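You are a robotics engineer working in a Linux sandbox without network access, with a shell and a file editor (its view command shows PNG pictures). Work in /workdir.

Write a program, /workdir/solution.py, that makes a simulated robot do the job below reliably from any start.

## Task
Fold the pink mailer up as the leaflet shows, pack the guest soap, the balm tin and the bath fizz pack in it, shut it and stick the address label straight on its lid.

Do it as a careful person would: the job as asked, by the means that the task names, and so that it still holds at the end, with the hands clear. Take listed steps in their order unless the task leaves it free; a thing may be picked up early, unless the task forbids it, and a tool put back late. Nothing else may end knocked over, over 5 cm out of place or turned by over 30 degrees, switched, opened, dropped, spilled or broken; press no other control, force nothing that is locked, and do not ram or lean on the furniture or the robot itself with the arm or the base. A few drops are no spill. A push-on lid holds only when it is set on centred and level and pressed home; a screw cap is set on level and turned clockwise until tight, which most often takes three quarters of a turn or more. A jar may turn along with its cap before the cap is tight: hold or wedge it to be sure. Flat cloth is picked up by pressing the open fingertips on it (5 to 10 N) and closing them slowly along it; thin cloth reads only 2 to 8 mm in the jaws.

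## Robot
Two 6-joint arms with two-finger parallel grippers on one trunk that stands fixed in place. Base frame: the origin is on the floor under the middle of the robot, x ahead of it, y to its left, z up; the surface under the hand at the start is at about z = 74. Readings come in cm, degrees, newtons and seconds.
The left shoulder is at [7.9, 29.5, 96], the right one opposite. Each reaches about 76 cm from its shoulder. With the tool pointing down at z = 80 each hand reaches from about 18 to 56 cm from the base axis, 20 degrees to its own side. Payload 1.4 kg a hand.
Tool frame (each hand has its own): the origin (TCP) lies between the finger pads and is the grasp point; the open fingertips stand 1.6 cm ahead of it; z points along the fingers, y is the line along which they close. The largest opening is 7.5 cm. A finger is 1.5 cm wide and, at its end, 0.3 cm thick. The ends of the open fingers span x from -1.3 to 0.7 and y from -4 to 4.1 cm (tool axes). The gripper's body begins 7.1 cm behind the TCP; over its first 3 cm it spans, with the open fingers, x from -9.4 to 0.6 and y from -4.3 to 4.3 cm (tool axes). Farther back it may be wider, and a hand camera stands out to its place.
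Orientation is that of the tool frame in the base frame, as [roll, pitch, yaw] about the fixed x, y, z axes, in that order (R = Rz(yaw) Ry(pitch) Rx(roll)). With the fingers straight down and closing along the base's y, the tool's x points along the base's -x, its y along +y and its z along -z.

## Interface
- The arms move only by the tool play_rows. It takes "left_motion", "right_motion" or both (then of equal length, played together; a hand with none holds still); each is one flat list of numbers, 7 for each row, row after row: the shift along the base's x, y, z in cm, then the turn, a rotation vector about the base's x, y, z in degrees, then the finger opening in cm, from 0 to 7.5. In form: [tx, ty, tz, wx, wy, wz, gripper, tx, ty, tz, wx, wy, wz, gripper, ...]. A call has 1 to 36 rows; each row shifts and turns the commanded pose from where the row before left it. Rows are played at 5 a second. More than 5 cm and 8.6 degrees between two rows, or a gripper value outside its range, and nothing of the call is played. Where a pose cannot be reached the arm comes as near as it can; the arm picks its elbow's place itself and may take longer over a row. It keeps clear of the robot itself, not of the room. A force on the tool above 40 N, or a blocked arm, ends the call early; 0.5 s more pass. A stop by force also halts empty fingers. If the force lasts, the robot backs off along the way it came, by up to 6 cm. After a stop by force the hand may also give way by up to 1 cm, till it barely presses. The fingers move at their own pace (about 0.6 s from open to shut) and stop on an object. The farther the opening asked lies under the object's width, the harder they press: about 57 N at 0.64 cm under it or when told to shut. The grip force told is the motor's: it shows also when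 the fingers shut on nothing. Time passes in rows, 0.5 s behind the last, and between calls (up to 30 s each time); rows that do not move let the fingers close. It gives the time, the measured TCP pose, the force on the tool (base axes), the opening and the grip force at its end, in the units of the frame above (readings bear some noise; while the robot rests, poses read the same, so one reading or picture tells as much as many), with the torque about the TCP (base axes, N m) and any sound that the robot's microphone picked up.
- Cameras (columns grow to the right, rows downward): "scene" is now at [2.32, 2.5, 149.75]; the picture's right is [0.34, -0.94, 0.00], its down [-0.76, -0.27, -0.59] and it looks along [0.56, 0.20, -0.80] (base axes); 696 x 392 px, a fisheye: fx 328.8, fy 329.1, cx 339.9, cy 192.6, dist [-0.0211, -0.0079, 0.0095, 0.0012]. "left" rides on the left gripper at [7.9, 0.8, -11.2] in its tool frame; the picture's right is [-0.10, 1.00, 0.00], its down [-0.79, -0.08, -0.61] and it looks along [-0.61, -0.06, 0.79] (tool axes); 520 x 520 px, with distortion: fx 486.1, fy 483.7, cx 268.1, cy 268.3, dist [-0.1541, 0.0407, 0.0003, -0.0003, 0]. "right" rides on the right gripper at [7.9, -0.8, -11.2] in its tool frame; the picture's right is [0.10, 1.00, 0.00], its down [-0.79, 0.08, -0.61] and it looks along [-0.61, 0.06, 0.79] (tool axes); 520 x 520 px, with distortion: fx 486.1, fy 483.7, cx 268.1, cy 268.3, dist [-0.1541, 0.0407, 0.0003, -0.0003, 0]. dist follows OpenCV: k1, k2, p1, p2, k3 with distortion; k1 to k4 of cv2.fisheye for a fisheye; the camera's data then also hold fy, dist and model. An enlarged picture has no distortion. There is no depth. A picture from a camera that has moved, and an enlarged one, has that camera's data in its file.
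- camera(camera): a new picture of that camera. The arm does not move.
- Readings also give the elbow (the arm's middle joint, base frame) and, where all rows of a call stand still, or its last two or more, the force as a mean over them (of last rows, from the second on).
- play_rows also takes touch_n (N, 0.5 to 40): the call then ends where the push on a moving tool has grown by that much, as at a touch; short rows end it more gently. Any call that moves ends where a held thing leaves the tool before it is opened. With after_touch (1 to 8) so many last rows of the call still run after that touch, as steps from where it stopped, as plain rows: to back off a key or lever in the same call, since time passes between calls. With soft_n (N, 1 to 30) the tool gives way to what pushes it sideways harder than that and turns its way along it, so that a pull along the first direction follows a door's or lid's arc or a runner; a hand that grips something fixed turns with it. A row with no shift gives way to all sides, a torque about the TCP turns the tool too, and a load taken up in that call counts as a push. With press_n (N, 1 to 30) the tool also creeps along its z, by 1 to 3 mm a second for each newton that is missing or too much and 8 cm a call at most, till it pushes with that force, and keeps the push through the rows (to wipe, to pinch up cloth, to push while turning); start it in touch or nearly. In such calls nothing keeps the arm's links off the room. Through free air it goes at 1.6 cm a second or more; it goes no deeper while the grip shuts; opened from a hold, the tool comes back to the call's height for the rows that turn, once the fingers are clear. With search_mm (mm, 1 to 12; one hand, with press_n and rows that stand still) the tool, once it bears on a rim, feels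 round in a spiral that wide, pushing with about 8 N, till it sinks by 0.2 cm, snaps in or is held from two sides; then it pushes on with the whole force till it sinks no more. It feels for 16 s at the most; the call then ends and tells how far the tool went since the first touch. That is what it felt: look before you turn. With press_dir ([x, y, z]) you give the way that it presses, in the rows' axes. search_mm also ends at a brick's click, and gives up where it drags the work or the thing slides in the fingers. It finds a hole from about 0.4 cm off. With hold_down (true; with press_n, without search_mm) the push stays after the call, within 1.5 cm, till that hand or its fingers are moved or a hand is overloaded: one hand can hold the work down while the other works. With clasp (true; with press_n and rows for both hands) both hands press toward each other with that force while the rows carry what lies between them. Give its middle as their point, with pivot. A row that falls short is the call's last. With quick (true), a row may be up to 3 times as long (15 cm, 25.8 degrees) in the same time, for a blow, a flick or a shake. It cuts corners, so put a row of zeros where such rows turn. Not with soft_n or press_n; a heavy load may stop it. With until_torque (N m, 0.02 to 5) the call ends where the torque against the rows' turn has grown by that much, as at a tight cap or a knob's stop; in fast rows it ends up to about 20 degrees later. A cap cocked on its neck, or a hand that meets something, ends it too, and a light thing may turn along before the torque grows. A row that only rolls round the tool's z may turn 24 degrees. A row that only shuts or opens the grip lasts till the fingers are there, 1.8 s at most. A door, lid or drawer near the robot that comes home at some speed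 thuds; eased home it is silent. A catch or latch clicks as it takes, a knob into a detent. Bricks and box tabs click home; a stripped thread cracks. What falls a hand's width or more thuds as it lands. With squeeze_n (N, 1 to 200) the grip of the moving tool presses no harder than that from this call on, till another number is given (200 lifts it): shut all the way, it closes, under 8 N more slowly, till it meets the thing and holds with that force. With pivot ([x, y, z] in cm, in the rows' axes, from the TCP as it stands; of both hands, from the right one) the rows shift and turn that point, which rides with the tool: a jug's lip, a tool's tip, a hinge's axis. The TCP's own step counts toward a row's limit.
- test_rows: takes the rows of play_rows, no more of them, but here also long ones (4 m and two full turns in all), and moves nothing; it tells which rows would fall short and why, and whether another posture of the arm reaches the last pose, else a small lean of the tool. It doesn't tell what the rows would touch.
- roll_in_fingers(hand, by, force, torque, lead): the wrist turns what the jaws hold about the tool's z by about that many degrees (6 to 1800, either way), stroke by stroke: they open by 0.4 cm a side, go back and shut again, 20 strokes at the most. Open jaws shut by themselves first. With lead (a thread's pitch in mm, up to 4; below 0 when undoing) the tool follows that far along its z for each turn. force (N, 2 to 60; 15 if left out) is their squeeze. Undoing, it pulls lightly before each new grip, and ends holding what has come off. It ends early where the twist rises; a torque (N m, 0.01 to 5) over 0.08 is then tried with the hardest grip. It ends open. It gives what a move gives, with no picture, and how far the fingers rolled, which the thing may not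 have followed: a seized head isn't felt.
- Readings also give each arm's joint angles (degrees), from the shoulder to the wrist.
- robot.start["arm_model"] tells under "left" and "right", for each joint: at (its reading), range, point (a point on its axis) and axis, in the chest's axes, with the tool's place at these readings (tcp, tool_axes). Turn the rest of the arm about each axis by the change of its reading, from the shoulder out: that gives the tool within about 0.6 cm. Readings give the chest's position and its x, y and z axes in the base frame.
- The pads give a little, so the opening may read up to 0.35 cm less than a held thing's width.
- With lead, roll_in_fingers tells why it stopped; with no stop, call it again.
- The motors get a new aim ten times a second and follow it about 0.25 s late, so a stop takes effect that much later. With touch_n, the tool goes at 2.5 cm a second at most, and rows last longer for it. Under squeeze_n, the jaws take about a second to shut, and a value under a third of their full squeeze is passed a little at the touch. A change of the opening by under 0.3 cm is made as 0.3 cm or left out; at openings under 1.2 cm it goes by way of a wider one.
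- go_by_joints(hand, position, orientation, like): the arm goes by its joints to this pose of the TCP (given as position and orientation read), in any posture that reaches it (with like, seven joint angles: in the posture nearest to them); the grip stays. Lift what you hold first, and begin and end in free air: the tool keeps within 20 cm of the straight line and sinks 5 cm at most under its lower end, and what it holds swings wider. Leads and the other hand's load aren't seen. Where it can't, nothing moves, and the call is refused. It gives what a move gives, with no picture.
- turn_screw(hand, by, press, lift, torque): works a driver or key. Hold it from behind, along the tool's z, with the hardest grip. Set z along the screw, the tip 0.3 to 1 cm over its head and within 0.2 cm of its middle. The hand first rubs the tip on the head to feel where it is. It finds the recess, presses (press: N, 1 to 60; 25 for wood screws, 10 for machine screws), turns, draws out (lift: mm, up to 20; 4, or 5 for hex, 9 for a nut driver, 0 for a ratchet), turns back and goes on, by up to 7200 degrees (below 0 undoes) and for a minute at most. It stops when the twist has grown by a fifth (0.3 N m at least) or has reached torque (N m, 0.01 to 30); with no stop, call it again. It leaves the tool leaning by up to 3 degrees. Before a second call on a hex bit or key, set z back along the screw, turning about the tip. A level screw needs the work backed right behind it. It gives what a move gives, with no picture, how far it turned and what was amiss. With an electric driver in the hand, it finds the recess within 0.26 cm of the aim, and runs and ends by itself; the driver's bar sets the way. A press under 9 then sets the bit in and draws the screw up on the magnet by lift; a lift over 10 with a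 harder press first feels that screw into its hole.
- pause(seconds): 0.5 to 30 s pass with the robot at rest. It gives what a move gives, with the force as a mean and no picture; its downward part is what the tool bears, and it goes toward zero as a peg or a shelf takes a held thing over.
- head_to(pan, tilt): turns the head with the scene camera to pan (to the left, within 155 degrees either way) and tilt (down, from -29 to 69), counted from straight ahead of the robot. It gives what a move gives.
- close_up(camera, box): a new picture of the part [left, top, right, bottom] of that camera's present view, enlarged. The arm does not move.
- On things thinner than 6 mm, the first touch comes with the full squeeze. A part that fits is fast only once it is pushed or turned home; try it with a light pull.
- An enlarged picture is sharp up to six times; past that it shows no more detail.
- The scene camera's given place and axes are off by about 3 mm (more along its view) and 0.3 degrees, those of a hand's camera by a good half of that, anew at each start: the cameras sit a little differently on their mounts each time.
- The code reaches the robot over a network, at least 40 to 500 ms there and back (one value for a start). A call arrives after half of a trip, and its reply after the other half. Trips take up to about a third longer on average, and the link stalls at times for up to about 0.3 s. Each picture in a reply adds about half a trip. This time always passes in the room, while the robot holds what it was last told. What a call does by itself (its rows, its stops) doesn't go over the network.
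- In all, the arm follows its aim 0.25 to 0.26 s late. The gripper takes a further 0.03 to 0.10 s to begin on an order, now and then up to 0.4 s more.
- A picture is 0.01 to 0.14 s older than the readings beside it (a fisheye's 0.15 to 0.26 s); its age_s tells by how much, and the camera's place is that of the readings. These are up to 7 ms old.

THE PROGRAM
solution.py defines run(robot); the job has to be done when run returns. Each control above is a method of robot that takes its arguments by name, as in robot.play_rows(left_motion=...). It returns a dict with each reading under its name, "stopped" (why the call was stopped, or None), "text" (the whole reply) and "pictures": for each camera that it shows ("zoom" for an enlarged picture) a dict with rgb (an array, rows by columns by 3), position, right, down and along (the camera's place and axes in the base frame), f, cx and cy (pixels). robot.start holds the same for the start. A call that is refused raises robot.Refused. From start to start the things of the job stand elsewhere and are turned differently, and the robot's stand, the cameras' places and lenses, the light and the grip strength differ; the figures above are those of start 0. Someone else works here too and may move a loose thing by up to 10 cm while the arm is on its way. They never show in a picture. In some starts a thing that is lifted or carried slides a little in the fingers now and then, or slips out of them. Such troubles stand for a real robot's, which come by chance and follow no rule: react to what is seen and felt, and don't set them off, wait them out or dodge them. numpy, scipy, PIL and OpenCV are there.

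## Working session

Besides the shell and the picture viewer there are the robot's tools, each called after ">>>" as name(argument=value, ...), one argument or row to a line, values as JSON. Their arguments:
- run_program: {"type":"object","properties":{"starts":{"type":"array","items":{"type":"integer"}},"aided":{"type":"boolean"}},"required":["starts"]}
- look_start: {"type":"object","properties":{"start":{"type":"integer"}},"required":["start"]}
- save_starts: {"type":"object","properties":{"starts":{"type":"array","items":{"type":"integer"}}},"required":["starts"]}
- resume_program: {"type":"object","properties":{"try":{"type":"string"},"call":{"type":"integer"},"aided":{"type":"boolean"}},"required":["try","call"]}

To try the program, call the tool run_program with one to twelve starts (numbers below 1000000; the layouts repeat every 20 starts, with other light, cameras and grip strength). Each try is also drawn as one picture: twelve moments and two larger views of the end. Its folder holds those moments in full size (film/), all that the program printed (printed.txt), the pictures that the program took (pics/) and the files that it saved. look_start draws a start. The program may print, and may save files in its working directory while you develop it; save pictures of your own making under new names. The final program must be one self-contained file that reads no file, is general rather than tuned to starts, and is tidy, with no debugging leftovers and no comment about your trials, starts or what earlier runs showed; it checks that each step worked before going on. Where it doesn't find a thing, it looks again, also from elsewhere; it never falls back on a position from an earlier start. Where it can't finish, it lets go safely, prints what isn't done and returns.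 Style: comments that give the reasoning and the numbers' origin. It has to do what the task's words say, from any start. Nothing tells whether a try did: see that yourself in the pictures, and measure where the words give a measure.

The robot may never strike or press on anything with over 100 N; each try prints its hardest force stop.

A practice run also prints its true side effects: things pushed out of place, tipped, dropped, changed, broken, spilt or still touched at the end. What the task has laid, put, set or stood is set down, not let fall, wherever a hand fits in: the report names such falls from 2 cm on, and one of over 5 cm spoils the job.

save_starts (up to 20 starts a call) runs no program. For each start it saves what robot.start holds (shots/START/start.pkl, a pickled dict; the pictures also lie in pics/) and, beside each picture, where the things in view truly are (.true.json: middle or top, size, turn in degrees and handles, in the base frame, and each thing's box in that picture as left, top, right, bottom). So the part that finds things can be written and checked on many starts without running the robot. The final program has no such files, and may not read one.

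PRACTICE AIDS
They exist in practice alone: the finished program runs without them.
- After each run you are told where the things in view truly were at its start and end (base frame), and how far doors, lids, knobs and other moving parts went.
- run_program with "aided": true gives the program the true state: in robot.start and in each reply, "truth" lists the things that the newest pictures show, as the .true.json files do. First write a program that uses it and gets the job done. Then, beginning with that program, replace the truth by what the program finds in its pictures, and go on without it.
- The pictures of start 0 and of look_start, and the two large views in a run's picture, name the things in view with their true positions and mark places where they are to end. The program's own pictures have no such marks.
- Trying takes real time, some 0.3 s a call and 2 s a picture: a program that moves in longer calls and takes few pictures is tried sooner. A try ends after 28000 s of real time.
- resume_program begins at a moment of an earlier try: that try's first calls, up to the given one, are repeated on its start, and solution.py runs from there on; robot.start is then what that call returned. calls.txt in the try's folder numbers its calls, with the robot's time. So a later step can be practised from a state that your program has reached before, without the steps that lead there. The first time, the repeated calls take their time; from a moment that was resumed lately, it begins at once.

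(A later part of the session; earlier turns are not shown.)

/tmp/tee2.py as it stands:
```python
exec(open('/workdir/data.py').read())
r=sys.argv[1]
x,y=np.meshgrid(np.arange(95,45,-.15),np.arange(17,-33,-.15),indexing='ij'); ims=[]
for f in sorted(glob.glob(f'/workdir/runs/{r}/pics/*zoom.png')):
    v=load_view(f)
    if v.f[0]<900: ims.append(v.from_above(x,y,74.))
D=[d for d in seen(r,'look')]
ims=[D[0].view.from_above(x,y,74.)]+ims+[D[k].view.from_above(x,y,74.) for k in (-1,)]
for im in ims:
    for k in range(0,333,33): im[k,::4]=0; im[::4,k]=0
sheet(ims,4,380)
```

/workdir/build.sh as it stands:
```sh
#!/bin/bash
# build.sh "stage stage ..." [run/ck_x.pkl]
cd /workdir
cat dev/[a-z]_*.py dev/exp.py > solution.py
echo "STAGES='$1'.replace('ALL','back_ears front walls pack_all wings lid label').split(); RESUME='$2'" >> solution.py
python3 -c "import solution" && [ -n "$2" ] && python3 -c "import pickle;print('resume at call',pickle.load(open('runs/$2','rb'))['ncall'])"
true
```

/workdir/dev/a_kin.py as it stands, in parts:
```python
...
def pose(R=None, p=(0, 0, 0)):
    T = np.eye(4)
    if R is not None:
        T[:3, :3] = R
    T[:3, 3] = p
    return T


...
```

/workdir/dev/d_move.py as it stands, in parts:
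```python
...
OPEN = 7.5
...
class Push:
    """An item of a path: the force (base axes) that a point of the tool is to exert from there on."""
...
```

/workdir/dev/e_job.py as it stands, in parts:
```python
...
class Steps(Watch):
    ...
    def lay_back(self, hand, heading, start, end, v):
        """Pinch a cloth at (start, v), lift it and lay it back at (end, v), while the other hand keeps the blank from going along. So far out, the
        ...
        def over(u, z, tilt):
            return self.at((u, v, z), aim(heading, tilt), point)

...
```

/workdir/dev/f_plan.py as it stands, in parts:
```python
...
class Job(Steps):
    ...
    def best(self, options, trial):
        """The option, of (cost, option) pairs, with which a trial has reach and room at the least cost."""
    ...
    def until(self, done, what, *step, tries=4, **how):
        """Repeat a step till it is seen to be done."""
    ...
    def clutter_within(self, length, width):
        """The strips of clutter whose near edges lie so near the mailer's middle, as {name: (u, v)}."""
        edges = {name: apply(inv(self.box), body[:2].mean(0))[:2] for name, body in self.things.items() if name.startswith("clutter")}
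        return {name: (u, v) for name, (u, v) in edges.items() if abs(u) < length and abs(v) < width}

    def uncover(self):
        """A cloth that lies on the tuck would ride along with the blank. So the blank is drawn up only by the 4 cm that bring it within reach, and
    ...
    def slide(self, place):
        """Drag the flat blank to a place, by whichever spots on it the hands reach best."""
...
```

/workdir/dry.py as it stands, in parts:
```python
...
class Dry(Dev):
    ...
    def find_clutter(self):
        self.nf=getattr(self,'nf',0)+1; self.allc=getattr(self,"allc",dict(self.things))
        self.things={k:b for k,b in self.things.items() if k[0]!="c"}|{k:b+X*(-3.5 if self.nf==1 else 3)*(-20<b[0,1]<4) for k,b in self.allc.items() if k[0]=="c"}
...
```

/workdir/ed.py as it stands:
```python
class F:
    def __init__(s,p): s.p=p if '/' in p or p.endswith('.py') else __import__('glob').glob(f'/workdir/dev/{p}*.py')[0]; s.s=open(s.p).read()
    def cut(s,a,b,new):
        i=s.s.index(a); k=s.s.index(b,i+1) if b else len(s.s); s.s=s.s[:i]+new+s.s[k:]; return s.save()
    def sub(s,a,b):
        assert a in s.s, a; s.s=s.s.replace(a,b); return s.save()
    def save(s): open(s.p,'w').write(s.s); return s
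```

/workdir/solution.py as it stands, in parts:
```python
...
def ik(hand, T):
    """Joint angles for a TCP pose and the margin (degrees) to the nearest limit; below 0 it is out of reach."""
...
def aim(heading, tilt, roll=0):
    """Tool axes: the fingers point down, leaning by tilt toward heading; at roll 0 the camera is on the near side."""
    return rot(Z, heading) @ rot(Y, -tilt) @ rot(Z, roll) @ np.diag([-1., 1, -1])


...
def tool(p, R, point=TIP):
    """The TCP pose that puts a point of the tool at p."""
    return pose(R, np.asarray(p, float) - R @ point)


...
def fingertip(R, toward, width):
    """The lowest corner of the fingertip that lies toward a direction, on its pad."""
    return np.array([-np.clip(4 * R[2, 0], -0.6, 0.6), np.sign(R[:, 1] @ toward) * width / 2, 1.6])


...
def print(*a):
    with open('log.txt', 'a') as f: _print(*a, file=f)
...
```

```bash
cd /workdir && cat > /tmp/r.py <<'E'
import sys; sys.path.insert(0,'/workdir')
from solution import *
from builtins import print
for x in (66,68,70,72,74,76):
    print(x,*[f'{tilt}:'+'/'.join(f"{ik('right',tool((x,-9,74+z),aim(15,tilt),fingertip(aim(15,42),X,0)))[1]:.0f}" for z in (.5,4,7,12)) for tilt in range(42,71,4)])
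E
python3 /tmp/r.py
```

```text
66 42:15/14/12/7 46:22/22/20/16 50:30/29/28/24 54:36/36/36/32 58:42/43/42/39 62:47/49/49/46 66:50/54/54/53 70:43/47/51/58
68 42:5/4/3/-2 46:13/12/11/6 50:20/20/19/15 54:27/27/26/23 58:33/34/33/30 62:38/39/39/37 66:43/44/45/44 70:46/49/50/49
70 42:-4/-5/-7/-11 46:4/3/2/-3 50:11/11/9/5 54:17/18/17/13 58:23/24/24/21 62:29/30/30/28 66:33/35/36/34 70:37/39/40/40
72 42:-14/-14/-16/-21 46:-6/-6/-8/-12 50:1/1/-0/-4 54:8/8/7/4 58:14/15/14/11 62:19/20/21/18 66:24/26/26/25 70:28/30/31/30
74 42:-23/-24/-26/-30 46:-15/-16/-17/-21 50:-8/-8/-10/-13 54:-2/-1/-2/-5 58:4/5/5/2 62:10/11/11/9 66:14/16/17/15 70:18/20/21/21
76 42:-33/-33/-35/-39 46:-25/-26/-27/-31 50:-18/-18/-19/-23 54:-11/-11/-12/-15 58:-5/-4/-5/-7 62:0/1/1/-0 66:5/7/7/6 70:9/11/12/11
```

```bash
cd /workdir && PYTHONPATH=. python3 - <<'E'
from ed import F
e=F('e_')
e.sub("aim(heading, 42), X, 0)","aim(heading, 46), X, 0)").sub("over(start, 0.5, 42)","over(start, 0.5, 46)").sub("over(start + 1, 6, 44)","over(start + 1, 6, 49)")
e.sub("(over(end, 6.5, 58), Push(2 * self.box[:3, 0])), (over(end, 3.5, 58), Push()), OPEN, OPEN, OPEN, over(end, 12, 58)","(over(end, 7, 62), Push(2 * self.box[:3, 0])), (over(end, 4.8, 62), Push()), OPEN, OPEN, OPEN, over(end, 12, 62)")
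F('f_').sub("            for name in self.clutter_within(50, 16):","            print('   fold', round(u, 1), round(v, 1), self.box[:2, 3])  #dev\n            for name in self.clutter_within(50, 16):")
E
DBG=1 python3 dry.py "survey back_ears" 2 2>&1 | tail -4 | cut -c1-250;  ./build.sh "back_ears find_clutter" 120_start22/ck_x_v.pkl
```

```text
   fold 24.2 -3.5 [41.11 -5.74]
   best back_ears 1.2 ['right', 10, np.float64(26.741887851008656), 33, np.float64(-3.5380593661210167)] {}
2 survey t=3 
   back_ears t=189 cmd trunk=4.0[9]@28 stuff=0.3[9, 3]@6
resume at call 42
```

>>> resume_program(
  try="120_start22",
  call=42,
  aided=true,
)

```text
start 22: the program ran to its end; ended at 166 s after 33 calls; force stops 0; side effects: none; picture: runs/122_start22/film.png
truly, at the start (base frame, cm): pink mailer middle [45.6, -5.5, 74.2], turned -87.0 degrees; guest soap middle [43.8, 33.9, 75.9], turned -94.0 degrees; pink mailer inside top [46.0, -5.5, 74.3], turned -87.0 degrees; balm tin middle [51.6, 33.3, 75.8], turned -94.0 degrees; bath fizz pack middle [59.4, 32.7, 76.0], turned -94.0 degrees; address label middle [48.0, -34.4, 81.5], turned -65.0 degrees; label feeder middle [51.4, -32.7, 77.7], turned -65.0 degrees; pink mailer right inner wall middle [46.6, -22.9, 74.2], turned to -0.0 degrees (shut 90.0, open 0.0); pink mailer right wall top middle [46.4, -20.0, 74.2], turned to -0.0 degrees (shut 90.0, open 0.0); pink mailer right front ear middle [38.1, -16.9, 74.2], turned to 0.0 degrees (shut 90.0, open 0.0); gift board middle [51.6, 33.3, 74.4], turned -94.0 degrees; pink mailer right outer wall middle [46.3, -17.0, 74.2], turned to 0.0 degrees (shut 90.0, open 0.0); pink mailer right back ear middle [54.4, -16.0, 74.2], turned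 to -0.0 degrees (shut 90.0, open 0.0)
truly, at the end (base frame, cm): pink mailer middle [41.7, -5.5, 74.1], turned -87.0 degrees; guest soap middle [43.8, 33.9, 75.9], turned -94.0 degrees; pink mailer inside top [42.1, -5.5, 74.3], turned -87.0 degrees; balm tin middle [51.6, 33.3, 75.8], turned -94.0 degrees; bath fizz pack middle [59.4, 32.7, 76.0], turned -94.0 degrees; address label middle [48.0, -34.4, 81.5], turned -65.0 degrees; label feeder middle [51.4, -32.7, 77.7], turned -65.0 degrees; pink mailer right inner wall middle [42.5, -22.9, 74.2], turned to 0.0 degrees (shut 90.0, open 0.0); gift board middle [51.6, 33.3, 74.4], turned -94.0 degrees; pink mailer right front ear middle [34.1, -16.9, 74.2], turned to 0.0 degrees (shut 90.0, open 0.0); pink mailer right wall top middle [42.4, -20.0, 74.2], turned to -0.0 degrees (shut 90.0, open 0.0); pink mailer right outer wall middle [42.2, -17.0, 74.2], turned to 0.1 degrees (shut 90.0, open 0.0); pink mailer left inner wall middle [40.9, 11.9, 74.2], turned to 0.1 degrees (shut 90.0, open 0.0)
truly, parts that move: pink mailer right inner wall turns from 90 (shut) to 0 (open) degrees: -0 at the start, -0 to -0 on the way, 0 at the end; pink mailer right wall top turns from 90 (shut) to 0 (open) degrees: -0 at the start, -0 to -0 on the way, -0 at the end; pink mailer right front ear turns from 90 (shut) to 0 (open) degrees: 0 at the start, 0 to 0 on the way, 0 at the end; pink mailer right outer wall turns from 90 (shut) to 0 (open) degrees: 0 at the start, 0 to 0.1 on the way, 0.1 at the end; pink mailer right back ear turns from 90 (shut) to 0 (open) degrees: -0 at the start, -0 to -0 on the way, -0 at the end; pink mailer left wall top turns from 90 (shut) to 0 (open) degrees: -0 at the start, -0.1 to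 0.1 on the way, -0.1 at the end; pink mailer left inner wall turns from 90 (shut) to 0 (open) degrees: -0 at the start, -0 to 0.1 on the way, 0.1 at the end; pink mailer left outer wall turns from 90 (shut) to 0 (open) degrees: -0 at the start, -0 to 0.1 on the way, 0.1 at the end
```

```bash
cd /workdir && grep -vE '^[0-9]+ ' runs/122_start22/log.txt | cut -c1-200; ./P 122_start22 43 140 | grep -E "[lr]\[[23][0-9]|!!" | cut -c1-150 | head -40; python3 /tmp/tee2.py 122_start22
```

```text
   nominal back_ears 0.0 {'feeder': 1.5, 'clutter': 13.2}
   best back_ears 14.7 [((0, 14.5), (0, -14.5)), 115] {'feeder': 1.5, 'clutter': 13.2}
   fold 24.7 -6.5 [40.81 -5.59]
   fold 26.4 -3.7 [41.48 -5.5 ]
Mishap while trying to free the tuck: there is no way to reach it.
   fold 26.4 -3.8 [41.42 -5.46]
Mishap while trying to free the tuck: there is no way to reach it.
   fold 26.4 -3.8 [41.42 -5.46]
Mishap while trying to free the tuck: there is no way to reach it.
   fold 26.7 -7.8 [41.43 -5.51]
Mishap while trying to free the tuck: there is no way to reach it.
   fold 26.4 -3.8 [41.42 -5.46]
Mishap while trying to free the tuck: there is no way to reach it.
<run_path>.Failed: could not free the tuck back_ears uncover until
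56 r[27.3 -6.3 7.8] e[-0.3 0.2 -0.1] f[ 0.5 -0.2 -0. ] w7.0/0
57 r[26.9 -6.2 0.6] e[-0.2 0.3 0.1] f[-0.5 -0.4 -5.2] w7.0/0
58 r[27.3 -5.4 4.6] e[-1.2 1. -1.8] f[-1.4 -1.8 3.3] w0.8/37 box[ 0.3 -0.1 0.1] -0/0 B=5 Lid=4
59 r[35.2 -6. 11.8] e[-0.1 0.5 -0.8] f[-5. -1.3 3. ] w7.5/0 box[ 0.9 -0.1 0.1] 3/0
```

View /workdir/pics/m.png

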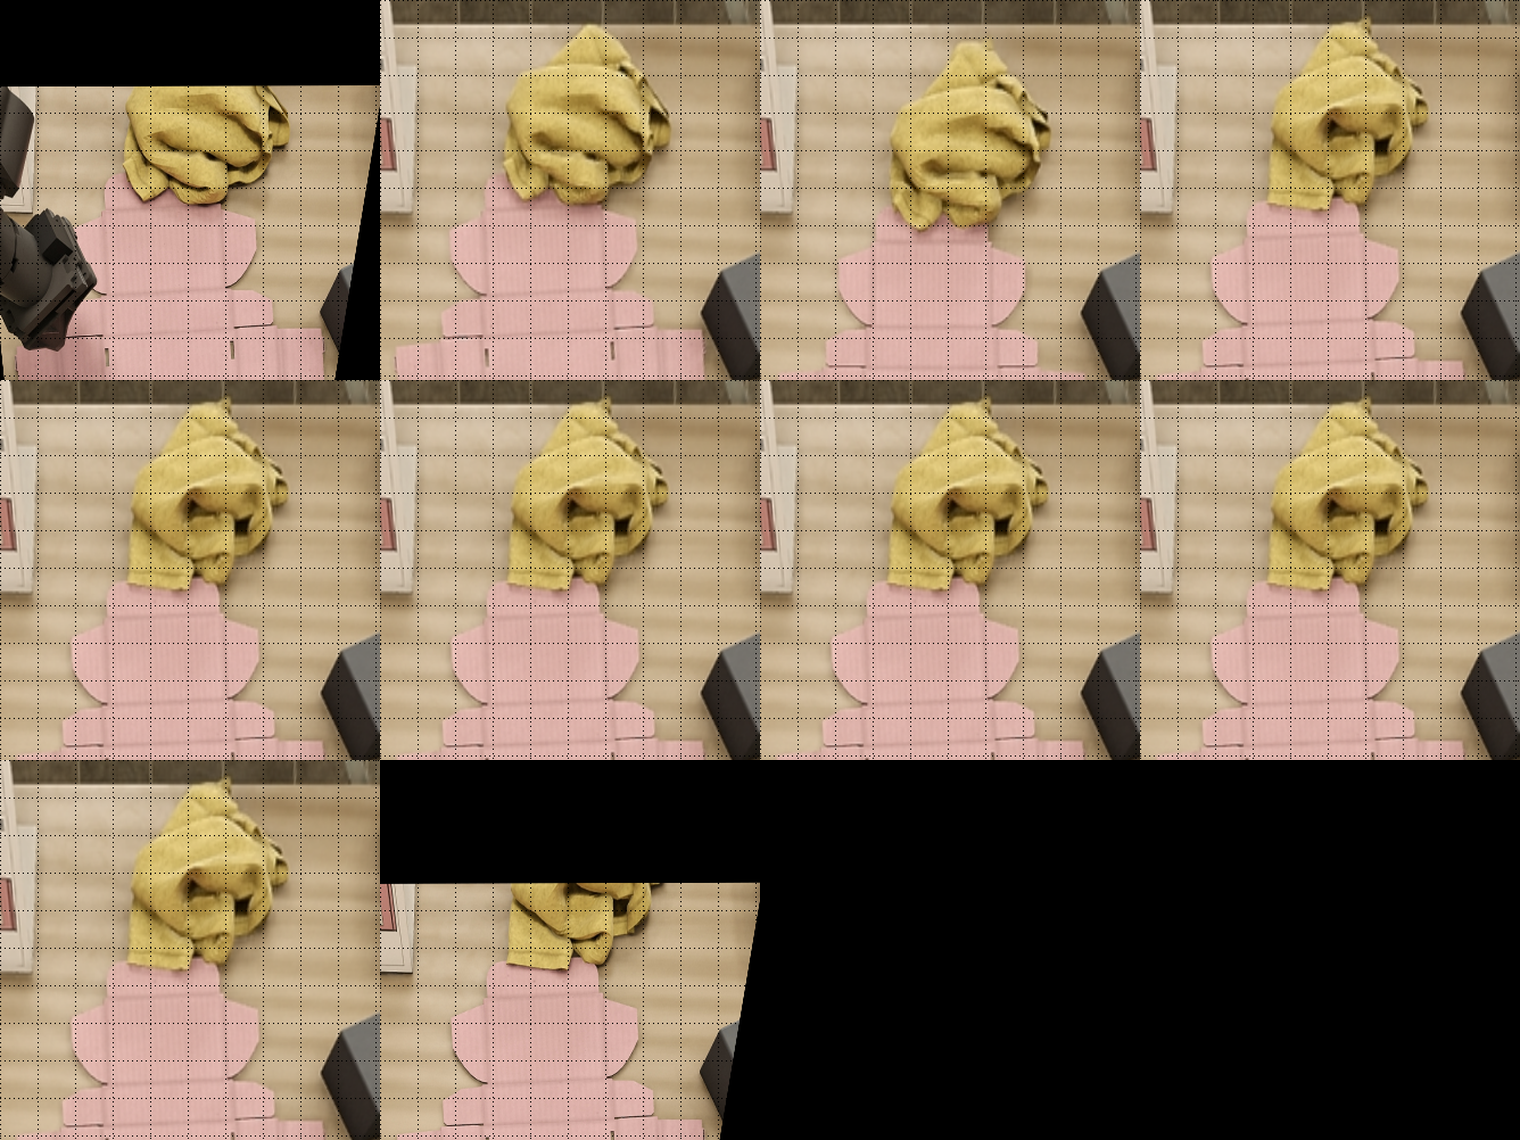

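```bash
cd /workdir && PYTHONPATH=. python3 - <<'E'
from ed import F
f=F('f_')
f.cut('''    def uncover(self):''','''    def slide(self''','''    def uncover(self):
        """A cloth that lies on the tuck rides along with the blank. So the blank is drawn up by only 4.5 cm at a time, and the cloth is laid back
        by its nearest fold, till it is clear of the tuck's end (27 cm)."""
        def clear():
            self.find_clutter()
            return not self.clutter_within(27.8, 9)

        def work_free():
            self.slide(self.box @ pose(p=-4.5 * X))
            if clear():
                return
            u, v = min(self.clutter_within(27.8, 9).values())
            print('   fold', round(u, 1), round(v, 1), self.box[:2, 3])  #dev
            for name in self.clutter_within(50, 16):
                del self.things[name]
            options = [((9 - far) / 2 + abs(heading) / 40, (hand, heading, u + 2.5, u + far, v))
                       for hand in HANDS for heading in (-20, -10, 10, 20) for far in range(6, 10)]
            self.lay_back(*self.best(options, lambda job, option: job.lay_back(*option)))

        if self.clutter_within(25.5, 7):
            self.until(clear, "free the tuck", work_free)

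''')
E
./build.sh "back_ears find_clutter" 120_start22/ck_x_v.pkl
```

```text
resume at call 42
```

>>> resume_program(
  try="120_start22",
  call=42,
  aided=true,
)

```text
start 22: the program ran to its end; ended at 410 s after 114 calls; force stops 0; side effects: none; picture: runs/123_start22/film.png
truly, at the start (base frame, cm): pink mailer middle [45.6, -5.5, 74.2], turned -87.0 degrees; guest soap middle [43.8, 33.9, 75.9], turned -94.0 degrees; pink mailer inside top [46.0, -5.5, 74.3], turned -87.0 degrees; balm tin middle [51.6, 33.3, 75.8], turned -94.0 degrees; bath fizz pack middle [59.4, 32.7, 76.0], turned -94.0 degrees; address label middle [48.0, -34.4, 81.5], turned -65.0 degrees; label feeder middle [51.4, -32.7, 77.7], turned -65.0 degrees; pink mailer right inner wall middle [46.6, -22.9, 74.2], turned to -0.0 degrees (shut 90.0, open 0.0); pink mailer right wall top middle [46.4, -20.0, 74.2], turned to -0.0 degrees (shut 90.0, open 0.0); pink mailer right front ear middle [38.1, -16.9, 74.2], turned to 0.0 degrees (shut 90.0, open 0.0); gift board middle [51.6, 33.3, 74.4], turned -94.0 degrees; pink mailer right outer wall middle [46.3, -17.0, 74.2], turned to 0.0 degrees (shut 90.0, open 0.0); pink mailer right back ear middle [54.4, -16.0, 74.2], turned to -0.0 degrees (shut 90.0, open 0.0)
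truly, at the end (base frame, cm): pink mailer middle [32.5, -0.8, 74.2], turned -91.0 degrees; guest soap middle [43.8, 33.9, 75.9], turned -94.0 degrees; pink mailer inside top [32.9, -0.8, 74.3], turned -91.0 degrees; balm tin middle [51.6, 33.3, 75.8], turned -94.0 degrees; bath fizz pack middle [59.4, 32.7, 76.0], turned -94.0 degrees; address label middle [48.0, -34.4, 81.5], turned -65.0 degrees; label feeder middle [51.4, -32.7, 77.7], turned -65.0 degrees; pink mailer right inner wall middle [32.3, -18.2, 74.2], turned to 0.0 degrees (shut 90.0, open 0.0); gift board middle [51.6, 33.3, 74.4], turned -94.0 degrees; pink mailer left inner wall middle [32.7, 16.6, 74.2], turned to 0.0 degrees (shut 90.0, open 0.0); pink mailer right wall top middle [32.4, -15.3, 74.2], turned to 0.0 degrees (shut 90.0, open 0.0); pink mailer left wall top middle [32.6, 13.7, 74.2], turned to 0.0 degrees (shut 90.0, open 0.0); pink mailer right front ear middle [24.2, -11.7, 74.2], turned to 0.0 degrees (shut 90.0, open 0.0); pink mailer right outer wall middle [32.4, -12.3, 74.2], turned to 0.0 degrees (shut 90.0, open 0.0); pink mailer left front ear middle [24.4, 10.2, 74.2], turned to 0.3 degrees (shut 90.0, open 0.0); pink mailer left outer wall middle [32.6, 10.7, 74.2], turned to 0.0 degrees (shut 90.0, open 0.0)
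truly, parts that move: pink mailer right inner wall turns from 90 (shut) to 0 (open) degrees: -0 at the start, -0 to 0.1 on the way, 0 at the end; pink mailer right wall top turns from 90 (shut) to 0 (open) degrees: -0 at the start, -0 to 0.1 on the way, 0 at the end; pink mailer right front ear turns from 90 (shut) to 0 (open) degrees: 0 at the start, 0 to 0 on the way, 0 at the end; pink mailer right outer wall turns from 90 (shut) to 0 (open) degrees: 0 at the start, 0 to 0.1 on the way, 0 at the end; pink mailer right back ear turns from 90 (shut) to 0 (open) degrees: -0 at the start, -0 to 172 on the way, 89.9 at the end; pink mailer left wall top turns from 90 (shut) to 0 (open) degrees: -0 at the start, -0.1 to 0.2 on the way, 0 at the end; pink mailer left inner wall turns from 90 (shut) to 0 (open) degrees: -0 at the start, -0 to 0.2 on the way, 0 at the end; pink mailer left outer wall turns from 90 (shut) to 0 (open) degrees: -0 at the start, -0 to 0.1 on the way, 0 at the end
```

```bash
cd /workdir && grep -vE '^[0-9]+ ' runs/123_start22/log.txt | cut -c1-200; ./P 123_start22 43 140 | grep -E "[lr]\[[23][0-9]|!!" | cut -c1-150 | head -40; sed -i 's/sheet(ims,4,380)/sheet(ims[1:-1],6,250)/' /tmp/tee2.py; python3 /tmp/tee2.py 123_start22
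```

```text
   nominal back_ears 0.0 {'feeder': 1.5, 'clutter': 13.2}
   best back_ears 14.7 [((0, 14.5), (0, -14.5)), 115] {'feeder': 1.5, 'clutter': 13.2}
   fold 24.5 -3.6 [39.89 -5.6 ]
   nominal back_ears 0.0 {'clutter': 3.7}
   best back_ears 3.7 [((0, 14.5), (0, -14.5)), 115] {'clutter': 3.7}
   fold 26.5 -8.6 [35.81 -5.93]
== back_ears done: call 154 t 405.4
== find_clutter done: call 155 t 405.4
57 r[27.2 -3.3 8.1] e[-0.2 0.1 0.2] f[-0.6 -0.5 0.7] w7.0/0
58 r[26.5 -3.4 0.5] e[-0.4 0.1 0. ] f[ 0.2 -0.4 -5.8] w7.0/0
59 r[27.5 -4. 4.4] e[-0.8 -0.5 -2. ] f[-1.8 -0.2 3.3] w0.8/54 box[ 0.3 -0. 0.1] 0/0 B=5 Lid=4
60 r[33.5 -3.2 11.7] e[-0.2 0.3 -0.8] f[-6.5 -2. 4. ] w7.5/0 box[0.9 0.1 0.1] 2/0
87 r[28.8 -8.6 7.9] e[-0.6 0.1 0. ] f[ 0.7 -0.3 -0.2] w7.0/0
88 r[28.6 -8.2 0.3] e[-0.4 0.4 -0.2] f[-0.2 -0.8 -5.6] w7.0/0
89 r[29.3 -8.2 5. ] e[-1.1 0.5 -1.5] f[ 0.3 -1. 1. ] w0.7/39 box[ 0.4 -0.1 0.1] -0/0 B=5
90 r[35.5 -8.4 11.9] e[-0.3 0.2 -0.7] f[ 0.5 -0.5 -1. ] w7.5/0 box[ 0.6 -0. 0.1] 1/0
```

View /workdir/pics/m.png

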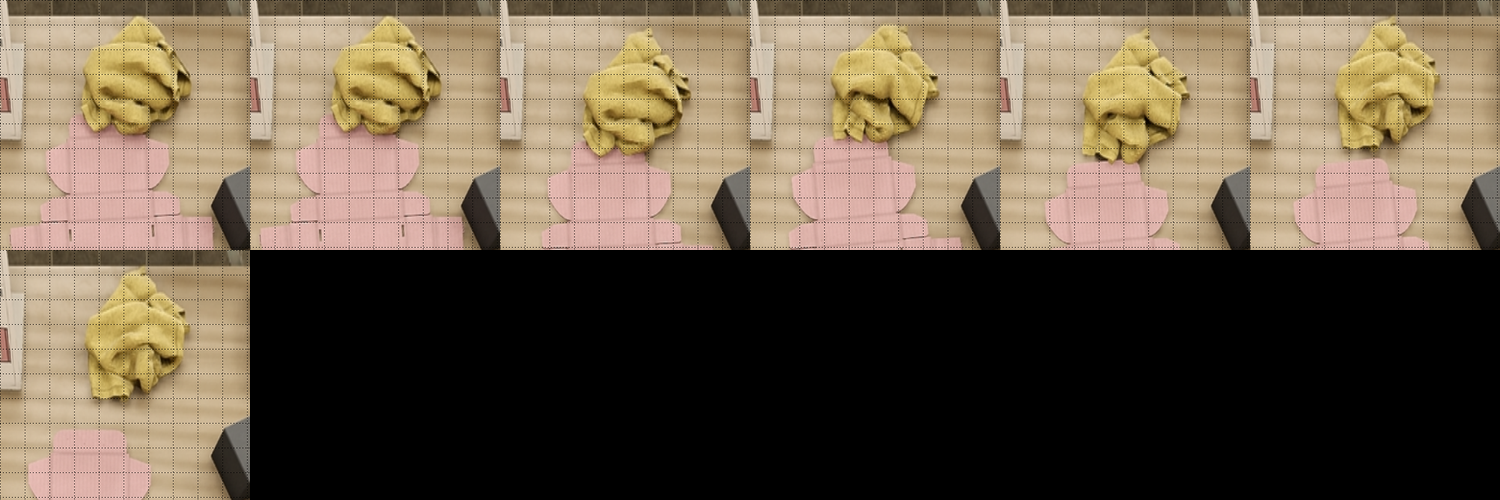

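```bash
cd /workdir && cp -r dev dev_bak_123 && cat final.sh && ./final.sh; wc -l solution.py dev/*.py; awk 'length>140 {print FILENAME": "FNR": "length}' solution.py | wc -l; awk 'length>150 {print FILENAME": "FNR": "length}' dev/[a-y]_*.py
```

```text
#!/bin/bash
# final.sh : the clean, self-contained program
cd /workdir; cat dev/[a-y]_*.py | grep -v '#dev$' > solution.py; python3 -c "import solution"; python3 -m pyflakes solution.py 2>/dev/null; wc -l solution.py
2117 solution.py
  2117 solution.py
   141 dev/a_kin.py
    97 dev/b_model.py
    58 dev/b_shape.py
   287 dev/c_see.py
   386 dev/d_move.py
   106 dev/d_watch.py
   643 dev/e_job.py
    33 dev/exp.py
   391 dev/f_plan.py
    18 dev/g_run.py
    17 dev/kin0.py
    20 dev/lib.py
    48 dev/t1.py
     9 dev/t10.py
    26 dev/t2.py
    16 dev/t3.py
    30 dev/t4.py
    11 dev/t5.py
     6 dev/t6.py
    15 dev/t7.py
    19 dev/t8.py
    17 dev/t9.py
    35 dev/x1.py
   128 dev/z_dev.py
  4674 total
49
dev/d_move.py: 209: 435
dev/d_move.py: 329: 160
dev/e_job.py: 134: 151
dev/e_job.py: 347: 164
dev/e_job.py: 515: 166
dev/f_plan.py: 25: 171
dev/f_plan.py: 30: 289
dev/f_plan.py: 210: 156
dev/f_plan.py: 337: 178
dev/f_plan.py: 341: 195
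```

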